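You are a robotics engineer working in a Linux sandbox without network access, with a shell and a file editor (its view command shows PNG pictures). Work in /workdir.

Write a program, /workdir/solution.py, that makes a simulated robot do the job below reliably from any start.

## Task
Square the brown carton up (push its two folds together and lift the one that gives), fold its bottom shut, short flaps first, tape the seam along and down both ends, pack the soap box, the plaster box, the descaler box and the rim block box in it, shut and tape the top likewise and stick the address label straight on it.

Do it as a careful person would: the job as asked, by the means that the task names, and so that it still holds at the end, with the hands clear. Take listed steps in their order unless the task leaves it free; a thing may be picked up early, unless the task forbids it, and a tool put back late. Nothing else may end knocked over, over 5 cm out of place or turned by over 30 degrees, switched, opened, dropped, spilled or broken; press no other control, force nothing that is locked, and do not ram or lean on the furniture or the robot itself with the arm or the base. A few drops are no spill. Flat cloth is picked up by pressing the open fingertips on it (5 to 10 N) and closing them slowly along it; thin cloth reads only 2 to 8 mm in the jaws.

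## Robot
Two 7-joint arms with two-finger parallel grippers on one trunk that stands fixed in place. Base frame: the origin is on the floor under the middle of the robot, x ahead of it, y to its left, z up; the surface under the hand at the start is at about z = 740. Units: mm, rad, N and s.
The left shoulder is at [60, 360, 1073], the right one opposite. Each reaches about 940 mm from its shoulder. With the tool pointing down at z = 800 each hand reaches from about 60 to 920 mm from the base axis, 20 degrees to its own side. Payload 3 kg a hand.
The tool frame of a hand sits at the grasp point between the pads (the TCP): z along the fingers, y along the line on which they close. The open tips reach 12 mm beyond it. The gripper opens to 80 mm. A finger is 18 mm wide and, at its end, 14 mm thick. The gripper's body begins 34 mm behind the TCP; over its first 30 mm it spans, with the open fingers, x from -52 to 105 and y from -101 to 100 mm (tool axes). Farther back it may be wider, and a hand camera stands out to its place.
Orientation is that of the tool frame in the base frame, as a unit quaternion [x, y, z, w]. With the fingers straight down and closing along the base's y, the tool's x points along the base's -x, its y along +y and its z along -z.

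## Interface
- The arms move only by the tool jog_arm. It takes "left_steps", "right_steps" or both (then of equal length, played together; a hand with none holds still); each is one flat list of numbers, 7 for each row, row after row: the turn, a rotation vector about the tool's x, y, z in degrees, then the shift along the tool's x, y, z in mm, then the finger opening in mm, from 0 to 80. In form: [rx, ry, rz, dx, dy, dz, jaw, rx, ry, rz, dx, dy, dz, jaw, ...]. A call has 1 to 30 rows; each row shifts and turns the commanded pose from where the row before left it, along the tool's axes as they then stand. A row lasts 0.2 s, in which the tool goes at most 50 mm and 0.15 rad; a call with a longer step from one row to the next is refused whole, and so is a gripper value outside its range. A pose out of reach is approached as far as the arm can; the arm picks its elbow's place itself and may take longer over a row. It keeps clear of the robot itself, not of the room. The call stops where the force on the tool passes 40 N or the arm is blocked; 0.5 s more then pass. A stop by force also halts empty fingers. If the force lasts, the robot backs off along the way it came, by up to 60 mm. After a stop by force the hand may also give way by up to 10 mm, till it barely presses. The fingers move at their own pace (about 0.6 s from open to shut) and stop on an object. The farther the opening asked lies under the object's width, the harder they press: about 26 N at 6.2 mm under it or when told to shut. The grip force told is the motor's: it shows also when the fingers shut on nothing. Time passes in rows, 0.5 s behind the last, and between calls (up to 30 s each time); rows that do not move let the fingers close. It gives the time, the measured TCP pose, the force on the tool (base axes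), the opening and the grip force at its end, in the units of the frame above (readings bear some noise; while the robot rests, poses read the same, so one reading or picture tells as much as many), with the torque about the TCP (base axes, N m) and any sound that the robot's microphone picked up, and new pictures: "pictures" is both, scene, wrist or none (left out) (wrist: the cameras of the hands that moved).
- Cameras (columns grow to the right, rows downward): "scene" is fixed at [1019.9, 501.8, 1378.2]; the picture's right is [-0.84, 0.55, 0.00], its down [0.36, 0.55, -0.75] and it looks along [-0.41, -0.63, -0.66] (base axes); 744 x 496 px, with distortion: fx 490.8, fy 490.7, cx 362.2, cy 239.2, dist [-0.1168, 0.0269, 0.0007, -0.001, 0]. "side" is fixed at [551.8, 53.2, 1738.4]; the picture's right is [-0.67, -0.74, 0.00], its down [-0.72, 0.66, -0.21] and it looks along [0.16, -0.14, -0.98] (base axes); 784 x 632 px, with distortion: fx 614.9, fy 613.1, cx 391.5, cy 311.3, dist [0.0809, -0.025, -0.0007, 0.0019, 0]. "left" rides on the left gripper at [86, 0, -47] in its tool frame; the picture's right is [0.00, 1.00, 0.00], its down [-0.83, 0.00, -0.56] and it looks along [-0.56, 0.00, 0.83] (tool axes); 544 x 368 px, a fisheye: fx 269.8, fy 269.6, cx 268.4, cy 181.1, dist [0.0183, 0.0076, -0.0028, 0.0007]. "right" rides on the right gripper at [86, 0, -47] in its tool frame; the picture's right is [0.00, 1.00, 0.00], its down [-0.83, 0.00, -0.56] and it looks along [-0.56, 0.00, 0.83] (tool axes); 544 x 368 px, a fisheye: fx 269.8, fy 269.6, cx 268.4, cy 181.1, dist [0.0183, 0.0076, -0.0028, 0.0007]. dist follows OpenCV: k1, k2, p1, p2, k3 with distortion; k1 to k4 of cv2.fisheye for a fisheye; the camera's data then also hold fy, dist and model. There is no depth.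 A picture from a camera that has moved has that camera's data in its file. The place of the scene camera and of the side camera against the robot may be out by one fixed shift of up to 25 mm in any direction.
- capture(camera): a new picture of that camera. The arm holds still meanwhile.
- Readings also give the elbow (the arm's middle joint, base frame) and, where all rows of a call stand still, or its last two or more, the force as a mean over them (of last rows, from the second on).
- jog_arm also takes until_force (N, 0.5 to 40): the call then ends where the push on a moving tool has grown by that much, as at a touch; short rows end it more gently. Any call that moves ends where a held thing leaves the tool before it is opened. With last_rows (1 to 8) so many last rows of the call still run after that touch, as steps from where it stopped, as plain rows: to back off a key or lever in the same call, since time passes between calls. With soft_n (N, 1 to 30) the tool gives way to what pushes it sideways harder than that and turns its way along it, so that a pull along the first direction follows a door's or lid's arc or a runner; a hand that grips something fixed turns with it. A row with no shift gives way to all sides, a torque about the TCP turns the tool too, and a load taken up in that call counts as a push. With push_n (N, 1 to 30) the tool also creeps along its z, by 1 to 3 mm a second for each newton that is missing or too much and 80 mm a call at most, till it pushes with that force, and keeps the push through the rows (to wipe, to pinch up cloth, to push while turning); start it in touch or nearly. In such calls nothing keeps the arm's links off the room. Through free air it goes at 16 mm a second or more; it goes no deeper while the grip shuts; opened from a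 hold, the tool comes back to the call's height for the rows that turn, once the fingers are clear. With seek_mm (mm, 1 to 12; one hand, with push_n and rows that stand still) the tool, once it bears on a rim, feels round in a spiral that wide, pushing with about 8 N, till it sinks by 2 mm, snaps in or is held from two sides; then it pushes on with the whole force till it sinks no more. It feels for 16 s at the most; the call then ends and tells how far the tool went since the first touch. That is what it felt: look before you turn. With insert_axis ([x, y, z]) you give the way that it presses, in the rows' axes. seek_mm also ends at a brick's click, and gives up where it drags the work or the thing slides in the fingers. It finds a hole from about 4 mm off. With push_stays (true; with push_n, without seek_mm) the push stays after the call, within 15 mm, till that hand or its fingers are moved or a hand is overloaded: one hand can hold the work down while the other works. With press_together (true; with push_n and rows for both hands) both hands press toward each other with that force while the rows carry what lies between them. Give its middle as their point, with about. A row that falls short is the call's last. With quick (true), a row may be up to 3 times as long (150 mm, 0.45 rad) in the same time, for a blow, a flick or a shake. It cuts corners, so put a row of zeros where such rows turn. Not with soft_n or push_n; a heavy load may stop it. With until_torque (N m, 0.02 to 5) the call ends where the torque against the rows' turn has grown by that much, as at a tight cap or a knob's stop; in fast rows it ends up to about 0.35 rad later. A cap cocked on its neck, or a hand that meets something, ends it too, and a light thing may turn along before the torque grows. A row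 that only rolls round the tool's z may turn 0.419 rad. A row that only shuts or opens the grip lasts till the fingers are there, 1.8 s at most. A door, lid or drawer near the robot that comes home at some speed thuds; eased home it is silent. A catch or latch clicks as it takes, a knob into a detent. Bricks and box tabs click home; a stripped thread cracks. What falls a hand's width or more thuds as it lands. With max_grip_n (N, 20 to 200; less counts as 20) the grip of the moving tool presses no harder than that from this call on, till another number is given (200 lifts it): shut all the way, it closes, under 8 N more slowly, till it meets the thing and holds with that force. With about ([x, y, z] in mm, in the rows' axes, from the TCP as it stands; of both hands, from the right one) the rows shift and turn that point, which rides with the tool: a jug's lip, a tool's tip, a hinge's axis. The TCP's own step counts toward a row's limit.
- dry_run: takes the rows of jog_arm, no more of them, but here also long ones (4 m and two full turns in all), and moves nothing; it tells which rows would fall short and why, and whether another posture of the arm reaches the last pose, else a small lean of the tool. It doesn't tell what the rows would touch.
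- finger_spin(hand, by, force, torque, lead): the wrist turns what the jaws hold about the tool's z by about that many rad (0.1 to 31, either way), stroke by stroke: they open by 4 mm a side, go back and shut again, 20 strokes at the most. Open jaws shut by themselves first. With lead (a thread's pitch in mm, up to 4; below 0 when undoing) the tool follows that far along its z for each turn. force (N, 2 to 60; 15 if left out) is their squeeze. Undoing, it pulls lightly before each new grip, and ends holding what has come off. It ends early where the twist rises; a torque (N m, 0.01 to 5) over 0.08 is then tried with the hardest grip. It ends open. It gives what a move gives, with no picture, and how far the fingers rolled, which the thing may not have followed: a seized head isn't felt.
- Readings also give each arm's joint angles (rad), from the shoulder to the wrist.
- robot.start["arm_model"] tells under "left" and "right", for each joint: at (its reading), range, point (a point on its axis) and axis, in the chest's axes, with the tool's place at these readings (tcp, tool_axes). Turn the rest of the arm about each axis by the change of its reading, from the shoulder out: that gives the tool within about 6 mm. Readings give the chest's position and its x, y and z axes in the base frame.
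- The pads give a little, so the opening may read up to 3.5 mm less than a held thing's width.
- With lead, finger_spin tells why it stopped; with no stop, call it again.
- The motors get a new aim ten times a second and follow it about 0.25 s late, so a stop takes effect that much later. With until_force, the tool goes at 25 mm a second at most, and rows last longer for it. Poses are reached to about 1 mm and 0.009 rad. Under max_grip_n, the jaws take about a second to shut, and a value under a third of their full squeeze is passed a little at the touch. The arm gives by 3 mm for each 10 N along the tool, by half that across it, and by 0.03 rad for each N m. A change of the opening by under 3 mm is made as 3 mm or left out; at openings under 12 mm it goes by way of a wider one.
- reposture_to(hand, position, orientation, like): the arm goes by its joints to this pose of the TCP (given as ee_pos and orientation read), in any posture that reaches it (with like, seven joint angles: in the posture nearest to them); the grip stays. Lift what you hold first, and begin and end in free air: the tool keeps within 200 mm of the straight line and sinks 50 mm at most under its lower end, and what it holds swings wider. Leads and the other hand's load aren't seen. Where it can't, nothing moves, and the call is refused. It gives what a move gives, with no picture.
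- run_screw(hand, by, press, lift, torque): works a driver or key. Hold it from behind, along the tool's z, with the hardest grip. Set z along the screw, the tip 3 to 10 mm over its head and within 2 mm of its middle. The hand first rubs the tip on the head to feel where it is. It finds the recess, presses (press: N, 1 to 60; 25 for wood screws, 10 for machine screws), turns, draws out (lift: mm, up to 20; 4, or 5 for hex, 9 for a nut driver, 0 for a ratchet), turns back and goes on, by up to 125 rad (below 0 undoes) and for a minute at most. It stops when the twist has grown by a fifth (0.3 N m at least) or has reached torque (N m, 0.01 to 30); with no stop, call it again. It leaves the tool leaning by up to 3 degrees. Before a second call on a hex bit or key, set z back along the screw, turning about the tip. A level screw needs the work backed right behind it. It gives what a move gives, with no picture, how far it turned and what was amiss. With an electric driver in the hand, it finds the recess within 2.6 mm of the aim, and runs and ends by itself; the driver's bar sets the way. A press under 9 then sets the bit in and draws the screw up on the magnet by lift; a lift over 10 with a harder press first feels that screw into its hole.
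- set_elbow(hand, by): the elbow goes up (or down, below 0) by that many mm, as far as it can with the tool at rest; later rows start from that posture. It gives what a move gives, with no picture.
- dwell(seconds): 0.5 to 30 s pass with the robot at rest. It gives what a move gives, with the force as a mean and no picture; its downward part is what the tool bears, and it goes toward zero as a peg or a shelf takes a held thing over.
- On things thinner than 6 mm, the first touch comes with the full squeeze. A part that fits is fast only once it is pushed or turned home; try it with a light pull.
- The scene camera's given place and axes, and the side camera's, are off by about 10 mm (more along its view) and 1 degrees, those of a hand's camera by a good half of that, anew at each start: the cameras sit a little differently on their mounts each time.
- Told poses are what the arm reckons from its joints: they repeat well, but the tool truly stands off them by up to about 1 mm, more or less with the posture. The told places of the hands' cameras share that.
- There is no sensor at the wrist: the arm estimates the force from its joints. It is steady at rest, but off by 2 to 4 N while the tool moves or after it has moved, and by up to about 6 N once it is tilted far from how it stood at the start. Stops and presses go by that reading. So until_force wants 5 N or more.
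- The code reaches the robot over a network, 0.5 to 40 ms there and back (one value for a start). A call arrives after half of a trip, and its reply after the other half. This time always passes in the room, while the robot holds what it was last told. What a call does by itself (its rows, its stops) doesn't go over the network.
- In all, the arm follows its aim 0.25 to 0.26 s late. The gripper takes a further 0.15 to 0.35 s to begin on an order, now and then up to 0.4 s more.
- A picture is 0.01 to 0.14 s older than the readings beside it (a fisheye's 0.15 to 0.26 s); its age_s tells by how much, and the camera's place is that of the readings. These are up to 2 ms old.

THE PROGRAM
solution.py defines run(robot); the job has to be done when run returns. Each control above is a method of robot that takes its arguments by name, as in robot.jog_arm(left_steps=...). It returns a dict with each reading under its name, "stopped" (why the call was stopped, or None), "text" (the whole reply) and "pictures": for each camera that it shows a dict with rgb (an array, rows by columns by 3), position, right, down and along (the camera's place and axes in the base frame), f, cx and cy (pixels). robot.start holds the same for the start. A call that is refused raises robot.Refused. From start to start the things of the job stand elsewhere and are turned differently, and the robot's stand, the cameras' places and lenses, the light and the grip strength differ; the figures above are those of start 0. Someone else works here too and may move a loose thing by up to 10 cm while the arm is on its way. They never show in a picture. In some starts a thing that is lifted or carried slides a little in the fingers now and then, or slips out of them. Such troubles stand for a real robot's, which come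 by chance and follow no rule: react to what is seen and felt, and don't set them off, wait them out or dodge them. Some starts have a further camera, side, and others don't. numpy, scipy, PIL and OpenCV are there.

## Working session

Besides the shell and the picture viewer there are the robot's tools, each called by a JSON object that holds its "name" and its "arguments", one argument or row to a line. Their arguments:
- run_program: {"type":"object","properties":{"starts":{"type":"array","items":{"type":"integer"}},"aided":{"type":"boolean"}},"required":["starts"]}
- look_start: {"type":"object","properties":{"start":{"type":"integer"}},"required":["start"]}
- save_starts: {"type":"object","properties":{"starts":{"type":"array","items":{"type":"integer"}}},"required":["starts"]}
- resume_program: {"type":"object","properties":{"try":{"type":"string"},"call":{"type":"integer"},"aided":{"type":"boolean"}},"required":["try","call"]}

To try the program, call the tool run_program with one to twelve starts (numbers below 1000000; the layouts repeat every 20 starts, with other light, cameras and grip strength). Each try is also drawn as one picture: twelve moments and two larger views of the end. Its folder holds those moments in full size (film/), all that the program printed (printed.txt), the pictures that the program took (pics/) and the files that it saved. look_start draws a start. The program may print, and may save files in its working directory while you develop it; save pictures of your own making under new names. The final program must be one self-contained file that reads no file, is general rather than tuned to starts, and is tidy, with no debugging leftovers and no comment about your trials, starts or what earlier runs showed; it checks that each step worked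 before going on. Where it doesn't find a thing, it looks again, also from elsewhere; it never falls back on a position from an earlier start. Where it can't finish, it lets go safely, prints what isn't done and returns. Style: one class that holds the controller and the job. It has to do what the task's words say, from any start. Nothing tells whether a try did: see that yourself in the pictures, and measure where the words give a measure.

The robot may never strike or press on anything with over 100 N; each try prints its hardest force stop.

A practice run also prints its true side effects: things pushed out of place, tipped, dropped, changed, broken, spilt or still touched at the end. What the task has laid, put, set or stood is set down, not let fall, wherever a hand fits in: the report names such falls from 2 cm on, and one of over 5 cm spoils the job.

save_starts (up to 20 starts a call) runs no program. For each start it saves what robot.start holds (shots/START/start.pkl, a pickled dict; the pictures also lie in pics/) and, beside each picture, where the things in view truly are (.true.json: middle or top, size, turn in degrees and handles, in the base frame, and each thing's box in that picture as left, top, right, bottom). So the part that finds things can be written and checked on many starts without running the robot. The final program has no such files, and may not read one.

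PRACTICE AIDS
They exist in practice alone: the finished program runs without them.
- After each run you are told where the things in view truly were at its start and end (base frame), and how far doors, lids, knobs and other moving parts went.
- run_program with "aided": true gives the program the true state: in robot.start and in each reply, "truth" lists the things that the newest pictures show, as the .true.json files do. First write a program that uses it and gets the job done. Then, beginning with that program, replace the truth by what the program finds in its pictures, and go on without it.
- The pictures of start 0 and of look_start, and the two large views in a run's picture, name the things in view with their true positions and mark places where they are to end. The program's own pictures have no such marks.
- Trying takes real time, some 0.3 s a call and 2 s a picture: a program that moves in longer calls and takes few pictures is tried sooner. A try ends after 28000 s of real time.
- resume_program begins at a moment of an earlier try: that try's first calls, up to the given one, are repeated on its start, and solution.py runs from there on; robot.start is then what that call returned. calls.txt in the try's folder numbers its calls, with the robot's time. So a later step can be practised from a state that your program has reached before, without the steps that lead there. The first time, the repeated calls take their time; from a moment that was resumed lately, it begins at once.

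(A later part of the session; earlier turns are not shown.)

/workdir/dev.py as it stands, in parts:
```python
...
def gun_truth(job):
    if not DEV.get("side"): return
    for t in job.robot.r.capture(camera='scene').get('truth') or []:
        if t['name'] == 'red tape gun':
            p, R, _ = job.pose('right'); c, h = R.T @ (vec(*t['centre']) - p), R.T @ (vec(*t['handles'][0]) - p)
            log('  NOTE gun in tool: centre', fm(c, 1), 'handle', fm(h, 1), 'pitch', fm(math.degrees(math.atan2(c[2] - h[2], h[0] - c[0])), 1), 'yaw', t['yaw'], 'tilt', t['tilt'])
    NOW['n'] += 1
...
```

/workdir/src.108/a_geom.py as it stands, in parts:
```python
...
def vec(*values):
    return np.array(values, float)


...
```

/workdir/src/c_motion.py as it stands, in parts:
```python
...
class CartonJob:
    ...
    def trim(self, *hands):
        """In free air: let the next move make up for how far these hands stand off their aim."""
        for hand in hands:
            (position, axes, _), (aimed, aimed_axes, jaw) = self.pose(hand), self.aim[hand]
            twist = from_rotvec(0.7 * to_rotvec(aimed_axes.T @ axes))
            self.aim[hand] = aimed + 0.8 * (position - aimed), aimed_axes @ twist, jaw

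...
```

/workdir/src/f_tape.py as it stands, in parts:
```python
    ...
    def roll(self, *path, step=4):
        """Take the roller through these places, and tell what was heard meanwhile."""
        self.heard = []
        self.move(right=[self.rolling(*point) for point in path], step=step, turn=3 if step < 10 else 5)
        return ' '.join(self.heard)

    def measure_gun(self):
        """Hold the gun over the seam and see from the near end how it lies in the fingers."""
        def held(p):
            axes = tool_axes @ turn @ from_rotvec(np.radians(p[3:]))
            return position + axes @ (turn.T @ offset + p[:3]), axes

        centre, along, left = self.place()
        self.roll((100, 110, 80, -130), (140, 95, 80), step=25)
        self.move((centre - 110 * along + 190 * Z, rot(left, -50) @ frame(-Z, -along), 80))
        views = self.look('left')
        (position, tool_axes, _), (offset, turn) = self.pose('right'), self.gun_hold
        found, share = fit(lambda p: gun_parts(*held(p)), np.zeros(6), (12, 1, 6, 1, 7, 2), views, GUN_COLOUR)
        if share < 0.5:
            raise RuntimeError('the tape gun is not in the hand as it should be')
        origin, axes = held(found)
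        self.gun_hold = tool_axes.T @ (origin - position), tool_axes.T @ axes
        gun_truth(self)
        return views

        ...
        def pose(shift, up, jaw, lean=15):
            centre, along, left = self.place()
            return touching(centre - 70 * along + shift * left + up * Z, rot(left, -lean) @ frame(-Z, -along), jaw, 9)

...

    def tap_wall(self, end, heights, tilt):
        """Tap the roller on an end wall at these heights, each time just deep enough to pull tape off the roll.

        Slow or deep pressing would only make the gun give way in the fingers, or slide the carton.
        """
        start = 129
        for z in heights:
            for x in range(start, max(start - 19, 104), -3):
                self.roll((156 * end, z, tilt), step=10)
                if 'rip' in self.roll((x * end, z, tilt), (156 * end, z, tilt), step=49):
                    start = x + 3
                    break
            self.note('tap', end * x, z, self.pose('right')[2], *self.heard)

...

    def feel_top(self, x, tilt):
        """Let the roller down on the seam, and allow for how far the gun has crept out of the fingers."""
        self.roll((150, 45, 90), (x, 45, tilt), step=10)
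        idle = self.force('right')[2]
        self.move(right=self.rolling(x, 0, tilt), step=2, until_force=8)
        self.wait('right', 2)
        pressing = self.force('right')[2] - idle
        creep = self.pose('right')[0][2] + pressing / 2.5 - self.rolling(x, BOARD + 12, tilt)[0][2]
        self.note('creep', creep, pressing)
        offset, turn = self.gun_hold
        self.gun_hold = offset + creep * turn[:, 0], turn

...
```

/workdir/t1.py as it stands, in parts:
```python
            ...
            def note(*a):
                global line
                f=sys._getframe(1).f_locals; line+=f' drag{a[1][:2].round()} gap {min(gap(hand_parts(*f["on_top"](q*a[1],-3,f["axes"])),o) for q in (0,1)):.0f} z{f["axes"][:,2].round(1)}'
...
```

```bash
cd /workdir; wc -l src/*.py; cat src/a_geom.py
```

```text
  133 src/a_geom.py
  338 src/b_vision.py
  218 src/c_motion.py
  152 src/d_square.py
  148 src/e_flaps.py
  294 src/f_tape.py
  202 src/g_pack.py
   57 src/h_label.py
   66 src/z_run.py
 1608 total
"""Erect, tape, pack and label a carton with two arms, seeing through the hand cameras.

Lengths are in mm and angles in degrees.  A pose is (position, rotation matrix, jaw opening).
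"""
import math
import re
from contextlib import suppress
from functools import partial
from itertools import combinations, product
from types import SimpleNamespace

import cv2
import numpy as np
from scipy.ndimage import gaussian_filter1d
from scipy.optimize import least_squares
from scipy.spatial.transform import Rotation

X, Y, Z = np.eye(3)
HANDS = ('left', 'right')


def vec(*values):
    return np.array(values, float)


def sin(degrees):
    return math.sin(math.radians(degrees))


def cos(degrees):
    return math.cos(math.radians(degrees))


def norm(v):
    return float(np.linalg.norm(v))


def unit(v):
    return v / np.linalg.norm(v, axis=-1, keepdims=True)


def wrap(degrees, period=360):
    return (degrees + period / 2) % period - period / 2


def from_rotvec(v):
    return cv2.Rodrigues(np.asarray(v, float))[0]


def to_rotvec(matrix):
    return Rotation.from_matrix(matrix).as_rotvec()


def rot(axis, degrees):
    return from_rotvec(unit(axis) * math.radians(degrees))


def frame(z, x):
    """The rotation with this z axis whose x axis is nearest to x."""
    z = unit(z)
    x = unit(x - z * (x @ z))
    return np.column_stack([x, np.cross(z, x), z])


def moved(pose, shift):
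    return (pose[0] + shift, *pose[1:])


DOWN = frame(-Z, -X)


# ---------------------------------------------------------------- hand cameras

def project(view, points):
    """Pixels of points of the room in a fisheye view; those far off its axis land outside."""
    c = (points - view.origin) @ view.axes
    radius = np.hypot(c[..., 0], c[..., 1]) + 1e-9
    t = np.arctan2(radius, c[..., 2])
    t2, k = t * t, view.dist
    bent = np.where(t < 1.4, t * (1 + t2 * (k[0] + t2 * (k[1] + t2 * (k[2] + t2 * k[3])))), 9.0)
    return c[..., :2] * (bent / radius)[..., None] * view.focal + view.centre


def camera_rays(view, pixels):
    """Unit rays through pixels, in the camera's own axes."""
    xy = (pixels - view.centre) / view.focal
    bent = np.linalg.norm(xy, axis=-1, keepdims=True) + 1e-9
    t, k = bent, view.dist
    for _ in range(6):
        t2 = t * t
        t = bent / (1 + t2 * (k[0] + t2 * (k[1] + t2 * (k[2] + t2 * k[3]))))
    return np.concatenate([xy / bent * np.sin(t), np.cos(t)], axis=-1)


def remount(view, mount):
    """Place a view by its told pose and the error of its camera's mount (turn, then shift)."""
    origin, axes = view.told
    view.origin = origin + axes @ mount[3:]
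    view.axes = axes @ from_rotvec(np.radians(mount[:3]))


def make_view(picture, tool, mount):
    u, _, vt = np.linalg.svd(np.column_stack([picture['right'], picture['down'], picture['along']]))
    view = SimpleNamespace(
        told=(vec(*picture['position']), u @ vt), tool=tool, rgb=np.ascontiguousarray(picture['rgb']),
        focal=vec(picture['f'], picture['fy']), centre=vec(picture['cx'], picture['cy']), dist=picture['dist'])
    remount(view, mount)
    view.free = free_pixels(view)
    return view


def free_pixels(view):
    """Mask of the pixels that show neither the camera's own hand nor the rim of its lens."""
    height, width = view.rgb.shape[:2]
    grid = np.stack(np.meshgrid(np.arange(width), np.arange(height)), axis=-1)
    mask = (np.linalg.norm(grid - view.centre, axis=-1) < 1.08 * view.focal[0]).astype(np.uint8)
    position, axes, jaw = view.tool
    half = jaw / 2
    parts = [((-35, 35), (-105, 105), (-60, -30))]
    for side in (-1, 1):
        parts.append(((-13, 13), (side * (half - 4), side * (half + 19)), (-14, 16)))
        parts.append(((-15, 15), (side * (half + 2), side * (half + 31)), (-40, -6)))
    for part in parts:
        corners = np.array(list(product(part[0], np.linspace(*part[1], 7), part[2])))
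        pixels = np.clip(project(view, position + corners @ axes.T), -2000, 2000)
        if part is parts[0]:
            pixels = pixels[corners[:, 2] > -40]
            outline = np.vstack([pixels[7:], [[width * 2, height * 2], [-width, height * 2]]])
            cv2.fillPoly(mask, [outline.astype(np.int32)], 0)
        else:
            cv2.fillConvexPoly(mask, cv2.convexHull(pixels.astype(np.int32)), 0)
    mask[:2] = mask[-2:] = mask[:, :2] = mask[:, -2:] = 0
    return mask
```

```bash
cd /workdir; cat src/b_vision.py
```

```text
def features(view):
    grey = cv2.cvtColor(view.rgb, cv2.COLOR_RGB2GRAY)
    found, codes = cv2.SIFT_create(contrastThreshold=0.01, edgeThreshold=8).detectAndCompute(grey, view.free)
    rays = camera_rays(view, np.array([point.pt for point in found]) - 0.25)
    return rays, np.sqrt(codes / codes.sum(axis=1, keepdims=True))


def matched_rays(views):
    """For each pair of views, the rays to the details that both of them show."""
    found = [features(view) for view in views]
    pairs = []
    for i, j in combinations(range(len(views)), 2):
        (rays_i, codes_i), (rays_j, codes_j) = found[i], found[j]
        planes = unit(np.cross(rays_i @ views[i].axes.T, views[j].origin - views[i].origin))
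        likeness = np.where(np.abs(planes @ views[j].axes @ rays_j.T) < 0.08, codes_i @ codes_j.T, 0)
        best = np.argsort(-likeness, axis=1)[:, :2]
        rows = np.arange(len(best))
        apart = np.sqrt(np.maximum(2 - 2 * likeness[rows[:, None], best], 0))
        sure = (apart[:, 0] < np.minimum(0.5, 0.75 * apart[:, 1])) & (likeness.argmax(axis=0)[best[:, 0]] == rows)
        pairs.append((views[i], views[j], rays_i[sure], rays_j[best[sure, 0]]))
    return pairs


def find_mount(views):
    """The mount error that makes the views of one camera agree, and how many details then do."""
    pairs = matched_rays(views)

    def misfit(mount):
        for view in views:
            remount(view, mount)
        errors = []
        for first, second, rays_1, rays_2 in pairs:
            rays_1, rays_2 = rays_1 @ first.axes.T, rays_2 @ second.axes.T
            base = second.origin - first.origin
            plane_1, plane_2 = np.cross(rays_1, base), np.cross(rays_2, base)
            scale = first.focal[0] / np.sqrt((plane_1 ** 2 + plane_2 ** 2).sum(axis=1))
            errors.append(scale * (plane_1 * rays_2).sum(axis=1))
        return np.concatenate(errors + [mount[:3], mount[3:] / 15])

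    mount = np.zeros(6)
    for pixels in (4, 1.5, 0.5):
        mount = least_squares(misfit, mount, loss='cauchy', f_scale=pixels, x_scale=[1, 1, 1, 6, 6, 6]).x
    return mount, int((np.abs(misfit(mount)) < 1).sum())


# ---------------------------------------------------------------- colours and edges

# Hues as log(red / green) and log(blue / green) against the table's, and how far off they may be.
HUES = {'brown': (0.38, -0.49, 24), 'red': (1.0, -0.2, 22), 'purple': (0.6, 0.21, 26), 'green': (-0.29, -0.44, 35),
        'blue': (-0.25, 0.29, 35), 'yellow': (0.27, -0.95, 15), 'red or orange': (0.65, -0.5, 55)}


def ramp(value, none, full):
    return np.clip((value - none) / (full - none), 0, 1)


def lookup(image, pixels):
    """Values of an image at pixels of any shape, zero outside it."""
    flat = pixels.reshape(-1, pixels.shape[-2], 2).astype(np.float32)
    return cv2.remap(image, flat, None, cv2.INTER_LINEAR).reshape(pixels.shape[:-1] + image.shape[2:])


def log_colours(view):
    """Two hue channels and the brightness."""
    red, green, blue = cv2.split(np.log(cv2.GaussianBlur(view.rgb.astype(np.float32), (0, 0), 0.7) + 8))
    return cv2.merge([red - green, blue - green, (red + green + blue) / 3])


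def table_colour(views, table):
    """The commonest colour in the table's plane."""
    grid = np.stack(np.meshgrid(np.arange(580, 1000, 10), np.arange(-650, 400, 10), [table]), axis=-1)[:, :, 0]
    pixels = [project(view, grid) for view in views]
    colours = np.vstack([lookup(log_colours(view), at)[lookup(view.free, at) > 0] for view, at in zip(views, pixels)])
    counts, us, vs = np.histogram2d(colours[:, 0], colours[:, 1], bins=100, range=((-1, 1), (-1, 1)))
    i, j = np.unravel_index(cv2.GaussianBlur(counts, (0, 0), 1).argmax(), counts.shape)
    return np.median(colours[np.hypot(colours[:, 0] - us[i], colours[:, 1] - vs[j]) < 0.08], axis=0)


def develop(view, ground):
    """Add the colours against the table's, and the edges (by twice their angle), to a view."""
    view.colours = log_colours(view) - np.float32(ground)
    weighted = view.colours * np.float32([1.5, 1.5, 1])
    gx, gy = cv2.Sobel(weighted, -1, 1, 0, scale=1 / 8), cv2.Sobel(weighted, -1, 0, 1, scale=1 / 8)
    xx, xy, yy = (gx * gx).sum(axis=2), (gx * gy).sum(axis=2), (gy * gy).sum(axis=2)
    strongest = cv2.dilate(xx + yy, np.ones((5, 5), np.uint8)) + 0.025 ** 2
    view.edges = cv2.merge([(xx - yy) / strongest, 2 * xy / strongest]) * view.free[..., None]
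    view.tints = {}


def tint(view, colour):
    """How surely each pixel has this colour, from 0 to 1."""
    if colour not in view.tints:
        u, v, light = cv2.split(view.colours)
        if colour == 'white':
            sure = ramp(light, -0.15, 0.2) * ramp(np.hypot(u - 0.15, v + 0.12), 0.17, 0.1)
        else:
            u0, v0, spread = HUES[colour]
            along = (u * u0 + v * v0) / (u0 * u0 + v0 * v0)
            off = np.abs(np.degrees(np.arctan2(u * v0 - v * u0, u * u0 + v * v0)))
            sure = ramp(along, 0.58 if colour == 'brown' else 0.4, 0.8) * ramp(off, spread, 0.6 * spread)
        view.tints[colour] = sure.astype(np.float32)
    return view.tints[colour]


def seen_share(views, images, points):
    """For each point the mean of the images over the views that show it, and the number of these."""
    total, count = 0, 0
    for view, image in zip(views, images):
        pixels = project(view, points)
        shown = lookup(view.free, pixels) > 0
        total, count = total + shown * lookup(image, pixels), count + shown
    return total / np.maximum(count, 1), count


# ---------------------------------------------------------------- fitting solid models to views
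# A model turns a vector of parameters into parts: (shape, position, axes).

def block(size, tinted=True, spacing=9):
    half = np.array(size, float) / 2
    points, tangents = [], []
    for axis in np.flatnonzero(half > 3):
        count = math.ceil(2 * half[axis] / spacing)
        for step, first, second in product((np.arange(count) + 0.5) / count * 2 - 1, (-1, 1), (-1, 1)):
            points.append(np.insert([float(first), second], axis, step) * half)
            tangents.append(np.eye(3)[axis])
    return SimpleNamespace(points=np.array(points), tangents=np.array(tangents), tinted=tinted,
                           normals=np.vstack([np.eye(3), -np.eye(3)]), offsets=np.r_[half, half])


def cylinder(radius, height, tinted=True):
    turn = np.linspace(0, 2 * np.pi, 40, endpoint=False)
    out = np.column_stack([np.cos(turn), np.sin(turn), 0 * turn])
    return SimpleNamespace(points=np.vstack([radius * out + side * height / 2 * Z for side in (1, -1)]),
                           tangents=np.tile(np.cross(Z, out), (2, 1)), tinted=tinted,
                           normals=np.vstack([out, Z, -Z]), offsets=np.r_[[radius] * 40, height / 2, height / 2])


def first_hit(parts, origin, rays):
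    """How far each ray goes before it meets a part, and whether that part has the model's colour."""
    distance, tinted = np.full(len(rays), np.inf), np.zeros(len(rays))
    for shape, position, axes in parts:
        normals = shape.normals @ axes.T
        speed = rays @ normals.T + 1e-12
        reach = (shape.offsets - normals @ (origin - position)) / speed
        enter = np.where(speed < 0, reach, -np.inf).max(axis=1)
        hit = (enter > 0) & (enter < np.where(speed > 0, reach, np.inf).min(axis=1)) & (enter < distance)
        distance[hit], tinted[hit] = enter[hit], shape.tinted
    return distance, tinted


def edge_points(parts):
    return np.vstack([position + shape.points @ axes.T for shape, position, axes in parts])


def visible_edges(parts, view):
    """The edge points that a view shows: numbers, pixels, normals, and the side that the colour is on."""
    points = edge_points(parts)
    pixels = project(view, points)
    along = project(view, points + np.vstack([shape.tangents @ axes.T for shape, _, axes in parts])) - pixels
    away = np.linalg.norm(points - view.origin, axis=1)
    shown = np.flatnonzero((lookup(view.free, pixels) > 0) & (np.linalg.norm(along, axis=1) * away > 60))
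    distance, _ = first_hit(parts, view.origin, unit(points[shown] - view.origin))
    shown = shown[distance > away[shown] - 0.7]
    normals = unit(along[shown][:, ::-1] * [1, -1])
    sides = [first_hit(parts, view.origin, camera_rays(view, pixels[shown] + step * normals) @ view.axes.T)[1]
             for step in (1.2, -1.2)]
    return shown, pixels[shown], normals, sides[0] - sides[1]


def evidence(view, colour, pixels, normals, sides, offsets):
    """How much the picture looks like the model's edge, at these offsets across each edge point."""
    across = pixels[:, None] + normals[:, None] * offsets[:, None]
    doubled = np.column_stack([normals[:, 0] ** 2 - normals[:, 1] ** 2, 2 * normals[:, 0] * normals[:, 1]])
    edge = np.maximum((lookup(view.edges, across) * doubled[:, None]).sum(axis=2), 0)
    image, step = tint(view, colour), 2.5 * normals[:, None]
    change = sides[:, None] * (lookup(image, across + step) - lookup(image, across - step))
    return edge * np.where(sides[:, None] == 0, 0.5, 0.4 + 1.6 * np.maximum(change, 0))


def judge(model, params, views, colour):
    """The net support for a model's edges, and the share of its outline that is really there."""
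    support, outline = 0, []
    parts = model(params)
    for view in views:
        _, pixels, normals, sides = visible_edges(parts, view)
        if len(pixels):
            found = evidence(view, colour, pixels, normals, sides, np.linspace(-1.5, 1.5, 5)).max(axis=1)
            support += (found - np.where(sides == 0, 0.15, 0.6)).sum()
            outline += list(found[sides != 0] > 0.6)
    return support, sum(outline) / (len(outline) + 5)


def refine(model, params, span, views, colour):
    """The best parameters within about this span, with the model's motion taken as linear."""
    parts = model(params)
    free = np.flatnonzero(span)
    nudged = np.array([edge_points(model(params + 0.1 * span * np.eye(len(span))[i])) for i in free])
    seen = [(view, *visible_edges(parts, view)) for view in views]
    seen = [entry for entry in seen if len(entry[1])]
    if not seen:
        return params
    slopes = np.hstack([10 * ((project(view, nudged[:, shown]) - pixels) * normals).sum(axis=2)
                        for view, shown, pixels, normals, _ in seen])
    reach = np.clip(2 * np.percentile(np.linalg.norm(slopes, axis=0), 90), 4, 70)
    offsets = np.linspace(-reach, reach, 161)
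    profiles = np.vstack([evidence(view, colour, *edges, offsets) for view, _, *edges in seen])
    profiles = gaussian_filter1d(profiles, 4, axis=1)
    profiles[:, [0, -1]] = 0
    profiles /= profiles.max(axis=1).mean() + 1e-6
    rows, random = np.arange(len(profiles)), np.random.default_rng(0)
    trials = random.uniform(-1, 1, (1500, len(free))) * random.uniform(0, 1, (1500, 1)) ** 0.3
    for width in (0.2, 0.12, 0.07, 0.04, 0.02, 0):
        columns = np.clip(np.rint(80 + trials @ slopes * (80 / reach)), 0, 160).astype(int)
        order = np.argsort((trials ** 2).sum(axis=1) - profiles[rows, columns].sum(axis=1))
        best = trials[order[:12]]
        changed = random.random((360, len(free))) < max(0.5, 1 / len(free))
        trials = np.vstack([best, np.repeat(best, 30, axis=0) + changed * random.normal(0, width, changed.shape)])
    result = params.copy()
    result[free] += best.mean(axis=0) * span[free]
    return result


def fit(model, guess, span, views, colour, scan=()):
    """Fit a model to views from a guess; gives its parameters and the share of its outline found.

    The parameters named in scan move few edges, and are also tried one by one over their whole span.
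    """
    params, span = np.array(guess, float), np.array(span, float)
    for scale in (1, 0.4, 0.15, 0.08):
        params = refine(model, params, span * scale, views, colour)
        for i in scan if scale == 0.15 else ():
            values = np.r_[params[i], guess[i] + np.arange(-span[i], span[i] + 1, 2.5)]
            trials = np.where(np.arange(len(span)) == i, values[:, None], params)
            params = max(trials, key=lambda p: judge(model, p, views, colour)[0])
    return params, judge(model, params, views, colour)[1]


def spot(views, colour, size, height, area):
    """Where a level rectangle of this colour lies in an area (x, x, y, y): x, y and the long side's heading."""
    xs, ys = np.arange(area[0], area[1], 4.0), np.arange(area[2], area[3], 4.0)
    grid = np.stack(np.meshgrid(xs, ys, [height], indexing='ij'), axis=-1)[:, :, 0]
    share, _ = seen_share(views, [tint(view, colour) for view in views], grid)
    steps = 4.0 * np.arange(-int(math.hypot(*size) / 8 + 4), int(math.hypot(*size) / 8 + 4) + 1)
    best = (-1, None)
    for heading in range(0, 180, 6):
        long = np.abs(steps[:, None] * cos(heading) + steps * sin(heading)) - size[0] / 2
        short = np.abs(steps * cos(heading) - steps[:, None] * sin(heading)) - size[1] / 2
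        outside = np.maximum(long, short)
        inner, rim = outside <= 0, (outside > 0) & (outside < 14)
        score = cv2.filter2D(share.astype(np.float32), -1, inner / inner.sum() - 0.7 * rim / rim.sum(),
                             borderType=cv2.BORDER_CONSTANT)
        i, j = np.unravel_index(score.argmax(), score.shape)
        if score[i, j] > best[0]:
            best = (score[i, j], vec(xs[i], ys[j], heading))
    return best[1] if best[0] > 0.2 else None


# ---------------------------------------------------------------- the things of the job

LENGTH, WIDTH, HEIGHT, FLAP, BOARD = 240, 170, 101, 86, 3.5
BOXES = {'rim block box': ('yellow', (88, 50, 32)), 'descaler box': ('blue', (80, 48, 34)),
         'plaster box': ('green', (90, 52, 26)), 'soap box': ('purple', (85, 54, 30))}
FLAP_STAGES = (0, 0, 0, 0), (0, 65, 0, 65), (0, 88, 40, 88), (42, 88, 35, 88), (90, 90, 90, 90)
LABEL, PINCH, FEEDER_HEIGHT = (114, 76, 1), 17, 75
GUN_HEIGHT, GUN_GRASP, ROLLER = 29, vec(43, 0, -3), vec(230, -34.5, 0)
GUN_STANCES = (GUN_HEIGHT, np.eye(3)), (18, rot(Y, -7) @ rot(X, 90)), (32, rot(Y, -20) @ rot(X, -90))
GUN_COLOUR, GUN_HAND = 'red or orange', rot(Y, -15) @ DOWN

WALLS = [block((side, BOARD, HEIGHT)) for side in (LENGTH, WIDTH)]
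FLAPS = [block((side, BOARD, FLAP)) for side in (LENGTH - 6, WIDTH - 6)]
HANDLE, STRIP = block((127.5, 20.6, 30), spacing=6), block((103, 1, 48), spacing=3)
ROLL, HUB, WHEEL = cylinder(53.5, 48), cylinder(36.5, 49.5), cylinder(12, 48)
FEEDER = block((144, 120, FEEDER_HEIGHT + 2))
PALM, CAMERA, FINGER = block((62, 202, 70)), block((160, 50, 80)), block((18, 16, 46))
WRIST, FOREARM = cylinder(52, 120), cylinder(46, 150)


def carton_parts(centre, axes, corner, upper, lower):
    """Walls and flaps round the third axis; corner is 90 when square.

    The flaps are folded in by the angles given, in the order right, far, left, near.
    """
    along, across, up = axes.T
    slant = cos(corner) * along + sin(corner) * across
    folds = [centre + s * LENGTH / 2 * along + t * WIDTH / 2 * slant for s, t in ((-1, -1), (1, -1), (1, 1), (-1, 1))]
    parts = []
    for i, run in enumerate((along, slant, -along, -slant)):
        inward = np.cross(up, run)
        middle = (folds[i] + folds[(i + 1) % 4]) / 2 - BOARD / 2 * inward
        parts.append((WALLS[i % 2], middle, np.column_stack([run, inward, up])))
        for end, angle in ((1, upper[i]), (-1, lower[i])):
            out = end * cos(angle) * up + sin(angle) * inward
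            hinge = middle + end * (HEIGHT / 2 - BOARD * (i % 2)) * up
            parts.append((FLAPS[i % 2], hinge + FLAP / 2 * out, np.column_stack([run, np.cross(out, run), out])))
    return parts


def lying_model(table):
    """The carton lying on a long wall: that wall's x, y and heading, and the angle of its corner."""
    def model(p):
        along = rot(Z, p[2]) @ X
        centre = vec(p[0], p[1], table + BOARD) + WIDTH / 2 * (cos(p[3]) * along + sin(p[3]) * Z)
        return carton_parts(centre, np.column_stack([along, Z, np.cross(along, Z)]), p[3], [0] * 4, [0] * 4)
    return model


def standing_model(rim, lower):
    """The carton standing on end: x, y, heading, the angle of its corner and its upper flaps' angles."""
    def model(p):
        return carton_parts(vec(p[0], p[1], rim - HEIGHT / 2), rot(Z, p[2]), p[3], p[4:8], [lower] * 4)
    return model


def level_model(size, z):
    """A block that lies level with its middle at this height: x, y and heading."""
    shape = block(size, spacing=5)
    return lambda p: [(shape, vec(p[0], p[1], z), rot(Z, p[2]))]


def gun_parts(position, axes):
    """The tape gun, from the middle of its handle: x to the nose, y to the roll, z along the roll's axis."""
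    roll = position + axes @ vec(124, 25.6, 0)
    return [(HANDLE, position, axes), (ROLL, roll, axes), (HUB, roll, axes), (WHEEL, position + axes @ ROLLER, axes),
            (STRIP, position + axes @ vec(195, 5, 0), axes @ rot(Z, -62))]


def resting_gun(table, height, turn):
    """The tape gun on the table, flat or on an edge: its handle's x, y and heading."""
    return lambda p: gun_parts(vec(p[0], p[1], table + height), rot(Z, p[2]) @ turn)


def gap(first, second):
    """About how far two lists of parts are apart; below zero where they overlap."""
    return min((((points - position) @ axes) @ shape.normals.T - shape.offsets).max(axis=1).min()
               for points, parts in ((edge_points(first), second), (edge_points(second), first))
               for shape, position, axes in parts)
```

```bash
cd /workdir; cat src/c_motion.py src/z_run.py
```

```text
def touching(point, axes, jaw, corner=0.0):
    """The pose that brings the finger tips, at this offset along the tool's x, to a point."""
    return point - axes @ vec(corner, 0, TIP), axes, jaw


def pressing(point, axes):
    """The pose that brings the lowest edge of the shut fingers to a point."""
    return touching(point - axes @ (vec(9, 14, 0) * np.sign(np.round(-axes[2], 1))), axes, 0)


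def looking(x, y, z, yaw=0, pitch=0, roll=0):
    return vec(x, y, z), rot(Z, yaw) @ rot(Y, -pitch) @ rot(X, roll) @ DOWN, 80


def tipping(way, height):
    """How the top of a thing this high moves, near its front edge, while it tips over this way."""
    top = height * Z - 7 * way
    return [rot(np.cross(Z, way), angle) @ top - top for angle in (12, 24, 36, 48)]


def left_arm_room(pose, others):
    """How much the left arm has to spare at a pose, in reach and in room beside these other parts."""
    position, axes, jaw = pose
    places = ((PALM, (0, 0, -69)), (CAMERA, (28, 0, -74)), (WRIST, (0, 0, -170)),
              (FINGER, (0, jaw / 2 + 8, -11)), (FINGER, (0, -jaw / 2 - 8, -11)))
    parts = [(shape, position + axes @ offset, axes) for shape, offset in places]
    flange = position - 207 * axes[:, 2]
    link = frame(axes[:, 2], flange - SHOULDER['left'])
    joint = flange - 88 * link[:, 0]
    parts.append((FOREARM, joint + 30 * link[:, 1], link @ rot(X, 90)))
    return min(WRIST_REACH - norm(joint - SHOULDER['left']), gap(parts, others))


def riding_flaps(half, rest, last):
    """Shift, height and opening of a hand whose fingers take two opposite flaps down without sliding.

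    The flaps' folds are at -half and half, and they stand at the angles rest.
    """
    tracks = []
    for start in rest:
        radius = min(FLAP - 1, (half - 40 + BOARD * cos(start)) / sin(start))
        angles = np.radians(np.linspace(90, min(start, 89), 20))
        sines, cosines = np.sin(angles), np.cos(angles)
        tracks.append((radius * cosines + BOARD * sines, radius * sines - BOARD * cosines))
    top = max(heights[-1] for heights, _ in tracks)
    for height in np.linspace(top + 12, last, int(top / 4) + 5):
        first, second = (np.interp(height + 2, *track) for track in tracks)
        yield (first - second) / 2, height, float(np.clip(2 * half - first - second, 22, 80))


TIP = 12
SHOULDER, WRIST_REACH = {'left': vec(60, 360, 1073), 'right': vec(60, -360, 1073)}, 706
WORK_PLACE = vec(680, -183, -19)
LEANING = [rot(Z, way) @ rot(Y, -lean) @ rot(Z, spin - way) @ DOWN
           for lean, way, spin in product((15, 25), range(0, -121, -15), range(-150, 31, 15))]
HOME = {'left': vec(600, 90, 320), 'right': vec(600, -420, 320)}
POSTURE = {'left': (0.35, 0.2, 0.15, 1.9, 0, 1, 0.5), 'right': (-0.05, 0.2, -0.05, 1.9, 0, 1, -0.1)}
RIGHT_ELBOW_OUT = -0.7, 0.25, 0.65, 1.95, 0.7, 1, -0.1


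class CartonJob:
    """The two arms, their cameras and the steps of the job; a step that fails raises RuntimeError."""

    def __init__(self, robot):
        self.robot = robot
        self.reply = robot.start
        self.aim = {hand: self.pose(hand) for hand in HANDS}
        self.mount = {hand: np.zeros(6) for hand in HANDS}
        self.ground = {}
        self.heard = []
        self.table = 740.0
        self.lying = None
        self.carton = None
        self.rim = None
        self.lower_flaps = 0
        self.gun_place = None
        self.gun_hold = None
        self.taped = False
        self.label = None
        self.taken_from = None
        self.carried = None
        self.packed = {}

    # ------------------------------------------------------------ moving

    def pose(self, hand):
        axes = Rotation.from_quat(self.reply[hand + '_orientation']).as_matrix()
        return vec(*self.reply[hand + '_ee_pos']), axes, float(np.clip(self.reply[hand + '_gripper_width'], 0, 80))

    def force(self, hand):
        return vec(*self.reply[hand + '_ft_force'])

    def move(self, left=None, right=None, step=40, turn=7.5, **options):
        """Take the hands through poses together, by at most step and turn a row.

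        What a pose leaves out stays as it is.  Tells whether the end was reached; only a move with
        until_force may stop early.
        """
        routes = {hand: route if isinstance(route, list) else [route]
                  for hand, route in zip(HANDS, (left, right)) if route is not None}
        paths = {hand: [self.aim[hand]] for hand in routes}
        for leg in range(max(map(len, routes.values()))):
            legs = {}
            for hand, route in routes.items():
                start, given = paths[hand][-1], route[min(leg, len(route) - 1)]
                end = [old if new is None else new for old, new in zip(start, (*given, None, None, None))]
                legs[hand] = start, end[0] - start[0], to_rotvec(start[1].T @ end[1]), end[2]
            count = math.ceil(max(max(norm(shift) / step, math.degrees(norm(twist)) / turn, 1)
                                  for _, shift, twist, _ in legs.values()) - 1e-6)
            for hand, (start, shift, twist, jaw) in legs.items():
                paths[hand] += [(start[0] + part * shift, start[1] @ from_rotvec(part * twist), jaw)
                                for part in np.arange(1, count + 1) / count]
        rows = len(next(iter(paths.values()))) - 1
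        return all(self.play({hand: path[first:first + 31] for hand, path in paths.items()}, options)
                   for first in range(0, rows, 30))

    def play(self, paths, options):
        steps = {}
        for hand, path in paths.items():
            rows = [np.r_[np.degrees(to_rotvec(a[1].T @ b[1])), a[1].T @ (b[0] - a[0]), b[2]]
                    for a, b in zip(path, path[1:])]
            steps[hand + '_steps'] = np.concatenate(rows).tolist()
        self.reply = self.robot.jog_arm(**steps, **options)
        text, stopped = self.reply['text'], self.reply['stopped']
        self.heard += [line for line in text.splitlines() if line.startswith('heard')]
        short = re.search(r'out of reach.*?row (\d+).*?short by ([\d.]+) mm and ([\d.]+) rad', text)
        for hand, path in paths.items():
            self.aim[hand] = (*self.pose(hand)[:2], path[-1][2]) if short or stopped else path[-1]
        if stopped and 'until_force' not in options:
            raise RuntimeError(stopped)
        if short and (float(short[2]) > 10 or float(short[3]) > 0.08):
            raise RuntimeError('a pose was out of reach')
        left_over = {hand: path[int(short[1]) + 1:] for hand, path in paths.items()} if short and not stopped else {}
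        return self.move(**left_over, **options) if any(left_over.values()) else not stopped

    def wait(self, hand, rows, jaw=None, **options):
        self.move(**{hand: [(None, None, jaw)] * rows}, **options)

    def shut(self, hand, width, newtons):
        """Shut a hand gently on a thing of this width, and tell whether that is then between the fingers."""
        for jaw in (width + 5, width + 1.5, 0):
            if not self.move(**{hand: [(None, None, jaw)] * 5}, until_force=40, max_grip_n=newtons):
                self.wait(hand, 5, jaw)
        return abs(self.pose(hand)[2] - width + 1) < 5

    def holds(self, hand):
        return self.aim[hand][2] == 0 and self.pose(hand)[2] > 10

    def trim(self, *hands):
        """In free air: let the next move make up for how far these hands stand off their aim."""
        for hand in hands:
            (position, axes, _), (aimed, aimed_axes, jaw) = self.pose(hand), self.aim[hand]
            twist = from_rotvec(0.7 * to_rotvec(aimed_axes.T @ axes))
            self.aim[hand] = aimed + 0.8 * (position - aimed), aimed_axes @ twist, jaw

    def let_down(self, hand, route):
        """Take a hand slowly into a narrow place."""
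        if not self.move(**{hand: route}, step=5, until_force=14):
            raise RuntimeError('the %s hand stopped on its way down' % hand)

    def stroke(self, hand, pose, shifts):
        """Press the shut fingers on a thing whose top is at this pose, and take that through these shifts."""
        self.move(**{hand: [moved(pose, 200 * Z)] * 5}, max_grip_n=200)
        self.let_down(hand, moved(pose, 65 * Z))
        self.trim(hand)
        self.let_down(hand, moved(pose, 10 * Z))
        self.move(**{hand: moved(pose, -8 * Z)}, step=2, until_force=6)
        touch = moved(self.aim[hand], -Z)
        self.move(**{hand: [touch] + [moved(touch, shift) for shift in shifts]}, step=5)
        self.move(**{hand: [moved(self.aim[hand], height * Z) for height in (20, 220)]})

    def repose(self, hand, posture):
        """In free air: bring an arm's joints near this posture, while its hand stays where it is."""
        position, axes, jaw = self.aim[hand]
        if np.abs(vec(*self.reply[hand + '_joint angles']) - posture).max() > 0.4:
            self.reply = self.robot.reposture_to(hand=hand, position=position.tolist(), like=list(posture),
                                                 orientation=Rotation.from_matrix(axes).as_quat().tolist())
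            self.aim[hand] = (*self.pose(hand)[:2], jaw)

    def rest(self, *hands):
        """Bring hands, which must have a free way, to their places over the table, with the elbows up."""
        poses = {hand: (HOME[hand] + self.table * Z, DOWN, 80) for hand in hands}
        self.move(**poses)
        for hand in hands:
            self.repose(hand, POSTURE[hand])
        self.trim(*hands)

    # ------------------------------------------------------------ seeing

    def look(self, *hands):
        self.move(**{hand: self.aim[hand] for hand in hands}, pictures='wrist')
        views = [make_view(self.reply['pictures'][hand], self.pose(hand), self.mount[hand]) for hand in hands]
        for hand, view in zip(hands, views):
            if hand in self.ground:
                develop(view, self.ground[hand])
        return views

    def survey(self):
        """Look over the table from all sides, which tells how the cameras sit and how they show colours."""
        self.rest(*HANDS)
        views = {hand: [] for hand in HANDS}
        for left, right in (((560, 120, 1000, 0, 0), (560, -400, 1000, 0, 0)),
                            ((640, 260, 980, -55, -5), (660, -200, 980, -55, -5)),
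                            ((700, 130, 1010, 0, -28), (700, -400, 1010, 0, -28)),
                            ((640, 20, 980, 50, 0), (640, -560, 980, 55, 0)),
                            ((640, 100, 900, 0, 22), (660, -400, 900, 0, 22)),
                            ((600, 100, 960, -20, 0, -25), (620, -420, 960, 20, 0, 25))):
            self.move(looking(*left), looking(*right))
            for hand, view in zip(HANDS, self.look(*HANDS)):
                views[hand].append(view)
        for hand in HANDS:
            self.mount[hand], agreeing = find_mount(views[hand])
            if agreeing < 60:
                raise RuntimeError('the pictures of the %s hand do not agree' % hand)
            self.ground[hand] = table_colour(views[hand], self.table)
        self.rest(*HANDS)

    # ------------------------------------------------------------ the job

    def withdraw(self):
        """Back both hands off what they touch, put back what they hold, and bring them to rest."""
        ups = {}
        for hand in HANDS:
            position, axes, _ = self.pose(hand)
            self.aim[hand] = position, axes, self.aim[hand][2]
            if hand == 'left' or not self.holds(hand):
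                stretched = self.reply[hand + '_joint angles'][3] < 0.9
                inward = 40 * stretched * unit((SHOULDER[hand] - position) * (1, 1, 0))
                back = position - 20 * axes[:, 2] + inward
                ups[hand] = (vec(*(back + inward)[:2], max(back[2], self.table + 300, (self.rim or 0) + 120)),)
                with suppress(RuntimeError):
                    self.move(**{hand: [(back,), ups[hand]]}, step=15)
        self.move(**ups, step=15)
        if self.holds('left'):
            self.move([moved(self.taken_from[:2], height * Z) for height in (220, 20)], step=25)
            self.move(self.taken_from[:2], step=4, until_force=10)
            self.wait('left', 4, self.taken_from[2])
            self.move(moved(self.taken_from, 220 * Z))
        if self.holds('right'):
            self.return_gun()
        self.rest(*HANDS)

    def attempt(self, step, tries):
        """Try a step until it works, and tell whether it did."""
        for tried in range(tries):
            try:
                if tried:
                    self.withdraw()
                if tried and self.carton is not None:
                    self.review()
                step()
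                return True
            except (RuntimeError, self.robot.Refused) as trouble:
                print('Trouble:', trouble)
                self.note('TROUBLE', str(trouble))
        with suppress(RuntimeError, self.robot.Refused):
            self.withdraw()
        return False

    def steps(self):
        """What is to be done, how, and how often that may be tried."""
        def closing(end):
            return [('fold the short %s flaps' % end, self.fold_short_flaps, 3),
                    ('fold the long %s flaps' % end, self.fold_long_flaps, 3), ('tape the ' + end, self.tape, 6)]

        return [('look over the table', self.survey, 2), ('square the carton up', self.square_up, 4),
                *closing('bottom'), ('turn the carton over', self.turn_over, 2),
                *[('pack the ' + name, partial(self.pack_on_pile if i else self.pack_at_end, name), 6)
                  for i, name in enumerate(BOXES)],
                ('slide the carton out', self.slide_out, 3), *closing('top'),
                ('put the tape gun back', self.tidy_gun, 3), ('peel the label', self.peel_label, 3),
                ('stick the label on', self.lay_label, 1)]

    def run(self):
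        steps = self.steps()
        while steps and self.attempt(*steps[0][1:]):
            steps.pop(0)
        print('Not done: ' + ', '.join(name for name, *_ in steps) if steps else 'The job is done.')


def run(robot):
    CartonJob(robot).run()
```

```bash
cd /workdir; cat ed.py; cat > /tmp/e1.py <<'EOF'
import sys; sys.path.insert(0,'/workdir')
from ed import sub, between
p='src/f_tape.py'
s=open(p).read()
a=s.index('    def tap_wall(self, end, heights, tilt):')
b=s.index('    def feel_top(self, x, tilt):')
s=s[:a]+'''    def sag(self):
        """How far the gun's nose has sunk and swung out with its handle held low, which levers the jaws apart."""
        return 9 * max(self.pose('right')[2] - self.gun_width, 0)

    def tap_wall(self, end, heights, tilt):
        """Tap the roller on an end wall at these heights, each time just deep enough to pull tape off the roll.

        Slow or deep pressing would only make the gun give way in the fingers, or slide the carton.
        Tells how deep the last tap went.
        """
        depth = 126
        for z in heights:
            for x in range(depth + 3, max(depth - 15, 104), -3):
                sag = self.sag() * (end < 0)
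                out, on = ((end * reach + sag, z + sag, tilt) for reach in (156, x))
                self.roll(out, step=10)
                if 'rip' in self.roll(on, out, step=49):
                    depth = x
                    break
            self.note('tap', end * x, z, sag, self.pose('right')[2], *self.heard)
        return x

    def start_tape(self):
        self.roll((160, 60, 90), (160, -44, 100), step=25)
        self.trim('right')
        self.tap_wall(1, (-44, -29, -10), 98)

    def end_tape(self):
        """Take the tape down the near wall, and tilt the blade into it."""
        self.roll((-135, 25, 40), (-156, 25, 34), step=10)
        depth = min(self.tap_wall(-1, (-8, -25, -40), 27), 122)
        x, z = self.sag() - vec(depth, 36)
        self.roll((x - 18, z, 27), (x, z, 27))
        for tilt in (35, 45, 55):
            if 'snap' in self.roll((x, z, tilt)):
                break
        self.roll((-160, -40, 50), (-190, -20, 55), step=8)

'''+s[b:]
s=s.replace("""        self.gun_hold = tool_axes.T @ (origin - position), tool_axes.T @ axes
        gun_truth(self)""","""        self.gun_hold = tool_axes.T @ (origin - position), tool_axes.T @ axes
        self.gun_width = self.pose('right')[2]
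        gun_truth(self)""")
open(p,'w').write(s)
p='src/c_motion.py'
s=open(p).read()
s=s.replace("        self.gun_hold = None\n","        self.gun_hold = None\n        self.gun_width = None\n")
open(p,'w').write(s)
EOF
python3 /tmp/e1.py; cat build.sh; cat dev.py | head -150; cat x7.py
```

```text
import glob
def _one(a):
    hits=[(p,s) for p in sorted(glob.glob('/workdir/src/*.py')) for s in [open(p).read()] for _ in range(s.count(a))]
    assert len(hits)==1,(len(hits),a); return hits[0]
def sub(*args):
    a,b=args[-2:]; p,s=_one(a); open(p,'w').write(s.replace(a,b))
def between(*args):
    a,b,new=args[-3:]; p,s=_one(a); i=s.index(a); j=s.index(b,i) if b else len(s); open(p,'w').write(s[:i]+new+s[j:])
#!/bin/bash
# build.sh final | build.sh [end=N] [from=TRY_startS:STEP] [side=1] [extra=file]
cd /workdir; cat src/*.py > solution.py
[ "$1" = final ] && sed -i -E "/self\.note\(|gun_truth\(/d" solution.py
[ "$1" = final ] || python3 - "$@" <<'EOP'
import sys,pickle
D=dict(a.split('=') for a in sys.argv[1:]); out={k:int(v) for k,v in D.items() if k in('end','side','tries')}
if 'from' in D:
    t,s=D['from'].split(':'); st=pickle.load(open(f'runs/{t}/states.pkl','rb'))[int(s)]; out['state']=pickle.dumps(st); print('resume',t,'call',st[1])
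open('solution.py','a').write(open('dev.py').read()+f'\nDEV={out!r}\n'+(open(D['extra']).read() if 'extra' in D else ''))
EOP
python3 -c "import ast;ast.parse(open('solution.py').read())"


# ======================= development harness (not part of the final file)
import sys, pickle, traceback
from PIL import Image, ImageDraw
LOG = open('log.txt', 'w'); TRUTH = {}; NOW = {'n': 0, 'k': 0}
def log(*a): print(*a, file=LOG, flush=True)
def fm(v, n=0): return ','.join(f'{x:.{n}f}' for x in np.ravel(v))
def caller():
    f = sys._getframe(2)
    while f.f_code.co_name in ('play', 'move', 'move_both', '<genexpr>', '<listcomp>', 'wait', 'look', 'call', 'fit'): f = f.f_back
    return f'{f.f_code.co_name}:{f.f_lineno}'
def truth_line():
    T = {n: t for n, (t, k) in TRUTH.items() if k >= NOW['n'] - 1}
    k = lambda n: n[0].replace('b', 'k') + {'wall': 'W', 'bottom': 'B', 'top': 'T'}[n.split()[1]]
    s = ' '.join(sorted((f"{k(n)}{a['now']:.0f}" for n, a in T.items() if 'now' in a), key=lambda x: x[1] + x[0]))
    if 'carton' in T:
        c = T['carton']; s += f" fw={fm(c['centre'])}/{c['yaw']:.0f}/{c['tilt']}"
        if 'back wall' in T: s += ' c=' + fm((vec(*c['centre']) + T['back wall']['centre'])[:2] / 2, 1)
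    return s
class Proxy:
    def __init__(s, robot): s.r = robot; s.start = robot.start; s.Refused = robot.Refused; s.job = None
    def __getattr__(s, name):
        def call(**k):
            r = getattr(s.r, name)(**k); NOW['n'] += 1
            if k.get('pictures') and DEV.get('side') and s.start.get('truth') is not None:
                r['truth'] = (r.get('truth') or []) + (s.r.capture(camera='side' if 'side' in s.start['pictures'] else 'scene').get('truth') or []); NOW['n'] += 1
            for t in r.get('truth') or []: TRUTH[t['name'].replace('brown carton ', '').replace('brown ', '')] = (t, NOW['n'])
            if 'clock' not in r or 'left_ee_pos' not in r: return r
            t = f"[{NOW['n']}] {r['clock']:.0f}s {caller()}" + (' STOP:' + r['stopped'][:110] if r['stopped'] else '')
            for h in HANDS:
                if h + '_steps' in k or k.get('hand') == h:
                    t += f" |{h[0]} {fm(r[h + '_ee_pos'])} F{fm(r[h + '_ft_force'])} w{r[h + '_gripper_width']:.0f} q{fm(r[h + '_joint angles'], 1)}"
            extra = [l for l in r['text'].split('\n') if l and not l.startswith(('clock', 'left_', 'right_', 'left joints', 'right joints', 'chest', 'truth', 'stops so far', 'stopped'))]
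            log(t + (' ! ' + ' | '.join(extra)[:200] if extra else '') + ' TR ' + truth_line())
            return r
        return call
real_fit = fit
def fit(model, guess, span, views, colour, scan=()):
    p, q = real_fit(model, guess, span, views, colour, scan); NOW['k'] += 1
    if not caller().startswith(('review', 'find_gun')): log(f"  FIT{NOW['k']} {caller()} {colour} {fm(p, 1)} q{q:.2f} from {fm(guess)}", *[f"{n}={fm(t['centre'])}/{t['yaw']}" for n, (t, k) in TRUTH.items() if k >= NOW['n'] - 1 and n in {'blue': ['descaler box'], 'green': ['plaster box'], 'yellow': ['rim block box'], 'purple': ['soap box'], 'red or orange': ['red tape gun'], 'white': ['address label']}.get(colour, [])], 'TR ' + truth_line() if colour == 'brown' else '')
    for i, v in enumerate(views[-3:] if sys._getframe(1).f_code.co_name not in ('review', '<listcomp>', 'find_gun') else []):
        im = Image.fromarray(v.rgb); d = ImageDraw.Draw(im); _, px, n, sd = visible_edges(model(p), v)
        for a, s in zip(px, sd): d.point(tuple(a + .5), fill=(255, 0, 0) if s else (0, 255, 255))
        im.save(f"fit{NOW['k']:03d}_{i}.png")
    pickle.dump((guess, span, colour, [{k: x for k, x in vars(v).items() if k not in ('colours', 'edges', 'tints')} | {'ground': (log_colours(v) - v.colours)[0, 0]} for v in views]), open(f"fit{NOW['k']:03d}.pkl", 'wb'))
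    return p, q
CartonJob.note = lambda s, *a: log('  NOTE', *[x if isinstance(x, str) else fm(x, 1) for x in a])
def gun_truth(job):
    if not DEV.get("side"): return
    for t in job.robot.r.capture(camera='scene').get('truth') or []:
        if t['name'] == 'red tape gun':
            p, R, _ = job.pose('right'); c, h = R.T @ (vec(*t['centre']) - p), R.T @ (vec(*t['handles'][0]) - p)
            log('  NOTE gun in tool: centre', fm(c, 1), 'handle', fm(h, 1), 'pitch', fm(math.degrees(math.atan2(c[2] - h[2], h[0] - c[0])), 1), 'yaw', t['yaw'], 'tilt', t['tilt'])
    NOW['n'] += 1
def run(robot):
    job = CartonJob(Proxy(robot)); states = {}; first = 0
    if 'state' in DEV:
        first, NOW['n'], state = pickle.loads(DEV['state']); vars(job).update(state); job.reply = robot.start
    for i, (name, step, tries) in list(enumerate(job.steps()))[first:DEV.get('end', 99)]:
        log('==', i, name)
        try:
            if not job.attempt(step, min(tries, DEV.get('tries', 9))): raise RuntimeError('gave up')
        except Exception as e:
            log('FAILED', traceback.format_exc()[-700:] if not isinstance(e, RuntimeError) else e)
            break
        states[i + 1] = (i + 1, NOW['n'], pickle.loads(pickle.dumps({k: v for k, v in vars(job).items() if k not in ('robot', 'reply')})))
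        pickle.dump(states, open('states.pkl', 'wb')); log('== done; resume step', i + 1, 'at call', NOW['n'])
    if 'after' in globals(): after(job)
    job.robot.capture(camera='scene')
_roll=CartonJob.roll
def roll(s,*path,step=4):
    h=_roll(s,*path,step=step); pt=path[-1]
    if abs(pt[0])>115 and (step!=49 and abs(pt[0])!=156 or "rip" in h):
        T={t['name']:t for c in ('scene',) for t in s.robot.r.capture(camera=c).get('truth') or []}; NOW['n']+=1
        t=T.get('red tape gun')
        if t:
            centre,along,left=s.place(); B=np.c_[along,left,Z]
            C,H=(vec(*t['centre'])-centre)@B,(vec(*t['handles'][0])-centre)@B
            a=math.atan2(C[2]-H[2],C[0]-H[0])-math.atan2(17,88); ex,ey=vec(math.cos(a),0,math.sin(a)),vec(-math.sin(a),0,math.cos(a))
            w=T.get('brown carton back wall')
            log('   GUN aim',fm(pt),'believed',fm(s.roller()),'true',fm(C+141.5*ex-50.5*ey),'tilt',fm(-math.degrees(a)),'w',fm(s.pose('right')[2],1),'carton',fm((vec(*w['centre'])-centre)@along) if w else '',h[-20:])
    return h
CartonJob.roll=roll
```

```bash
cd /workdir; ./build.sh end=5 tries=2 extra=x7.py
```

```text
(no output)
```

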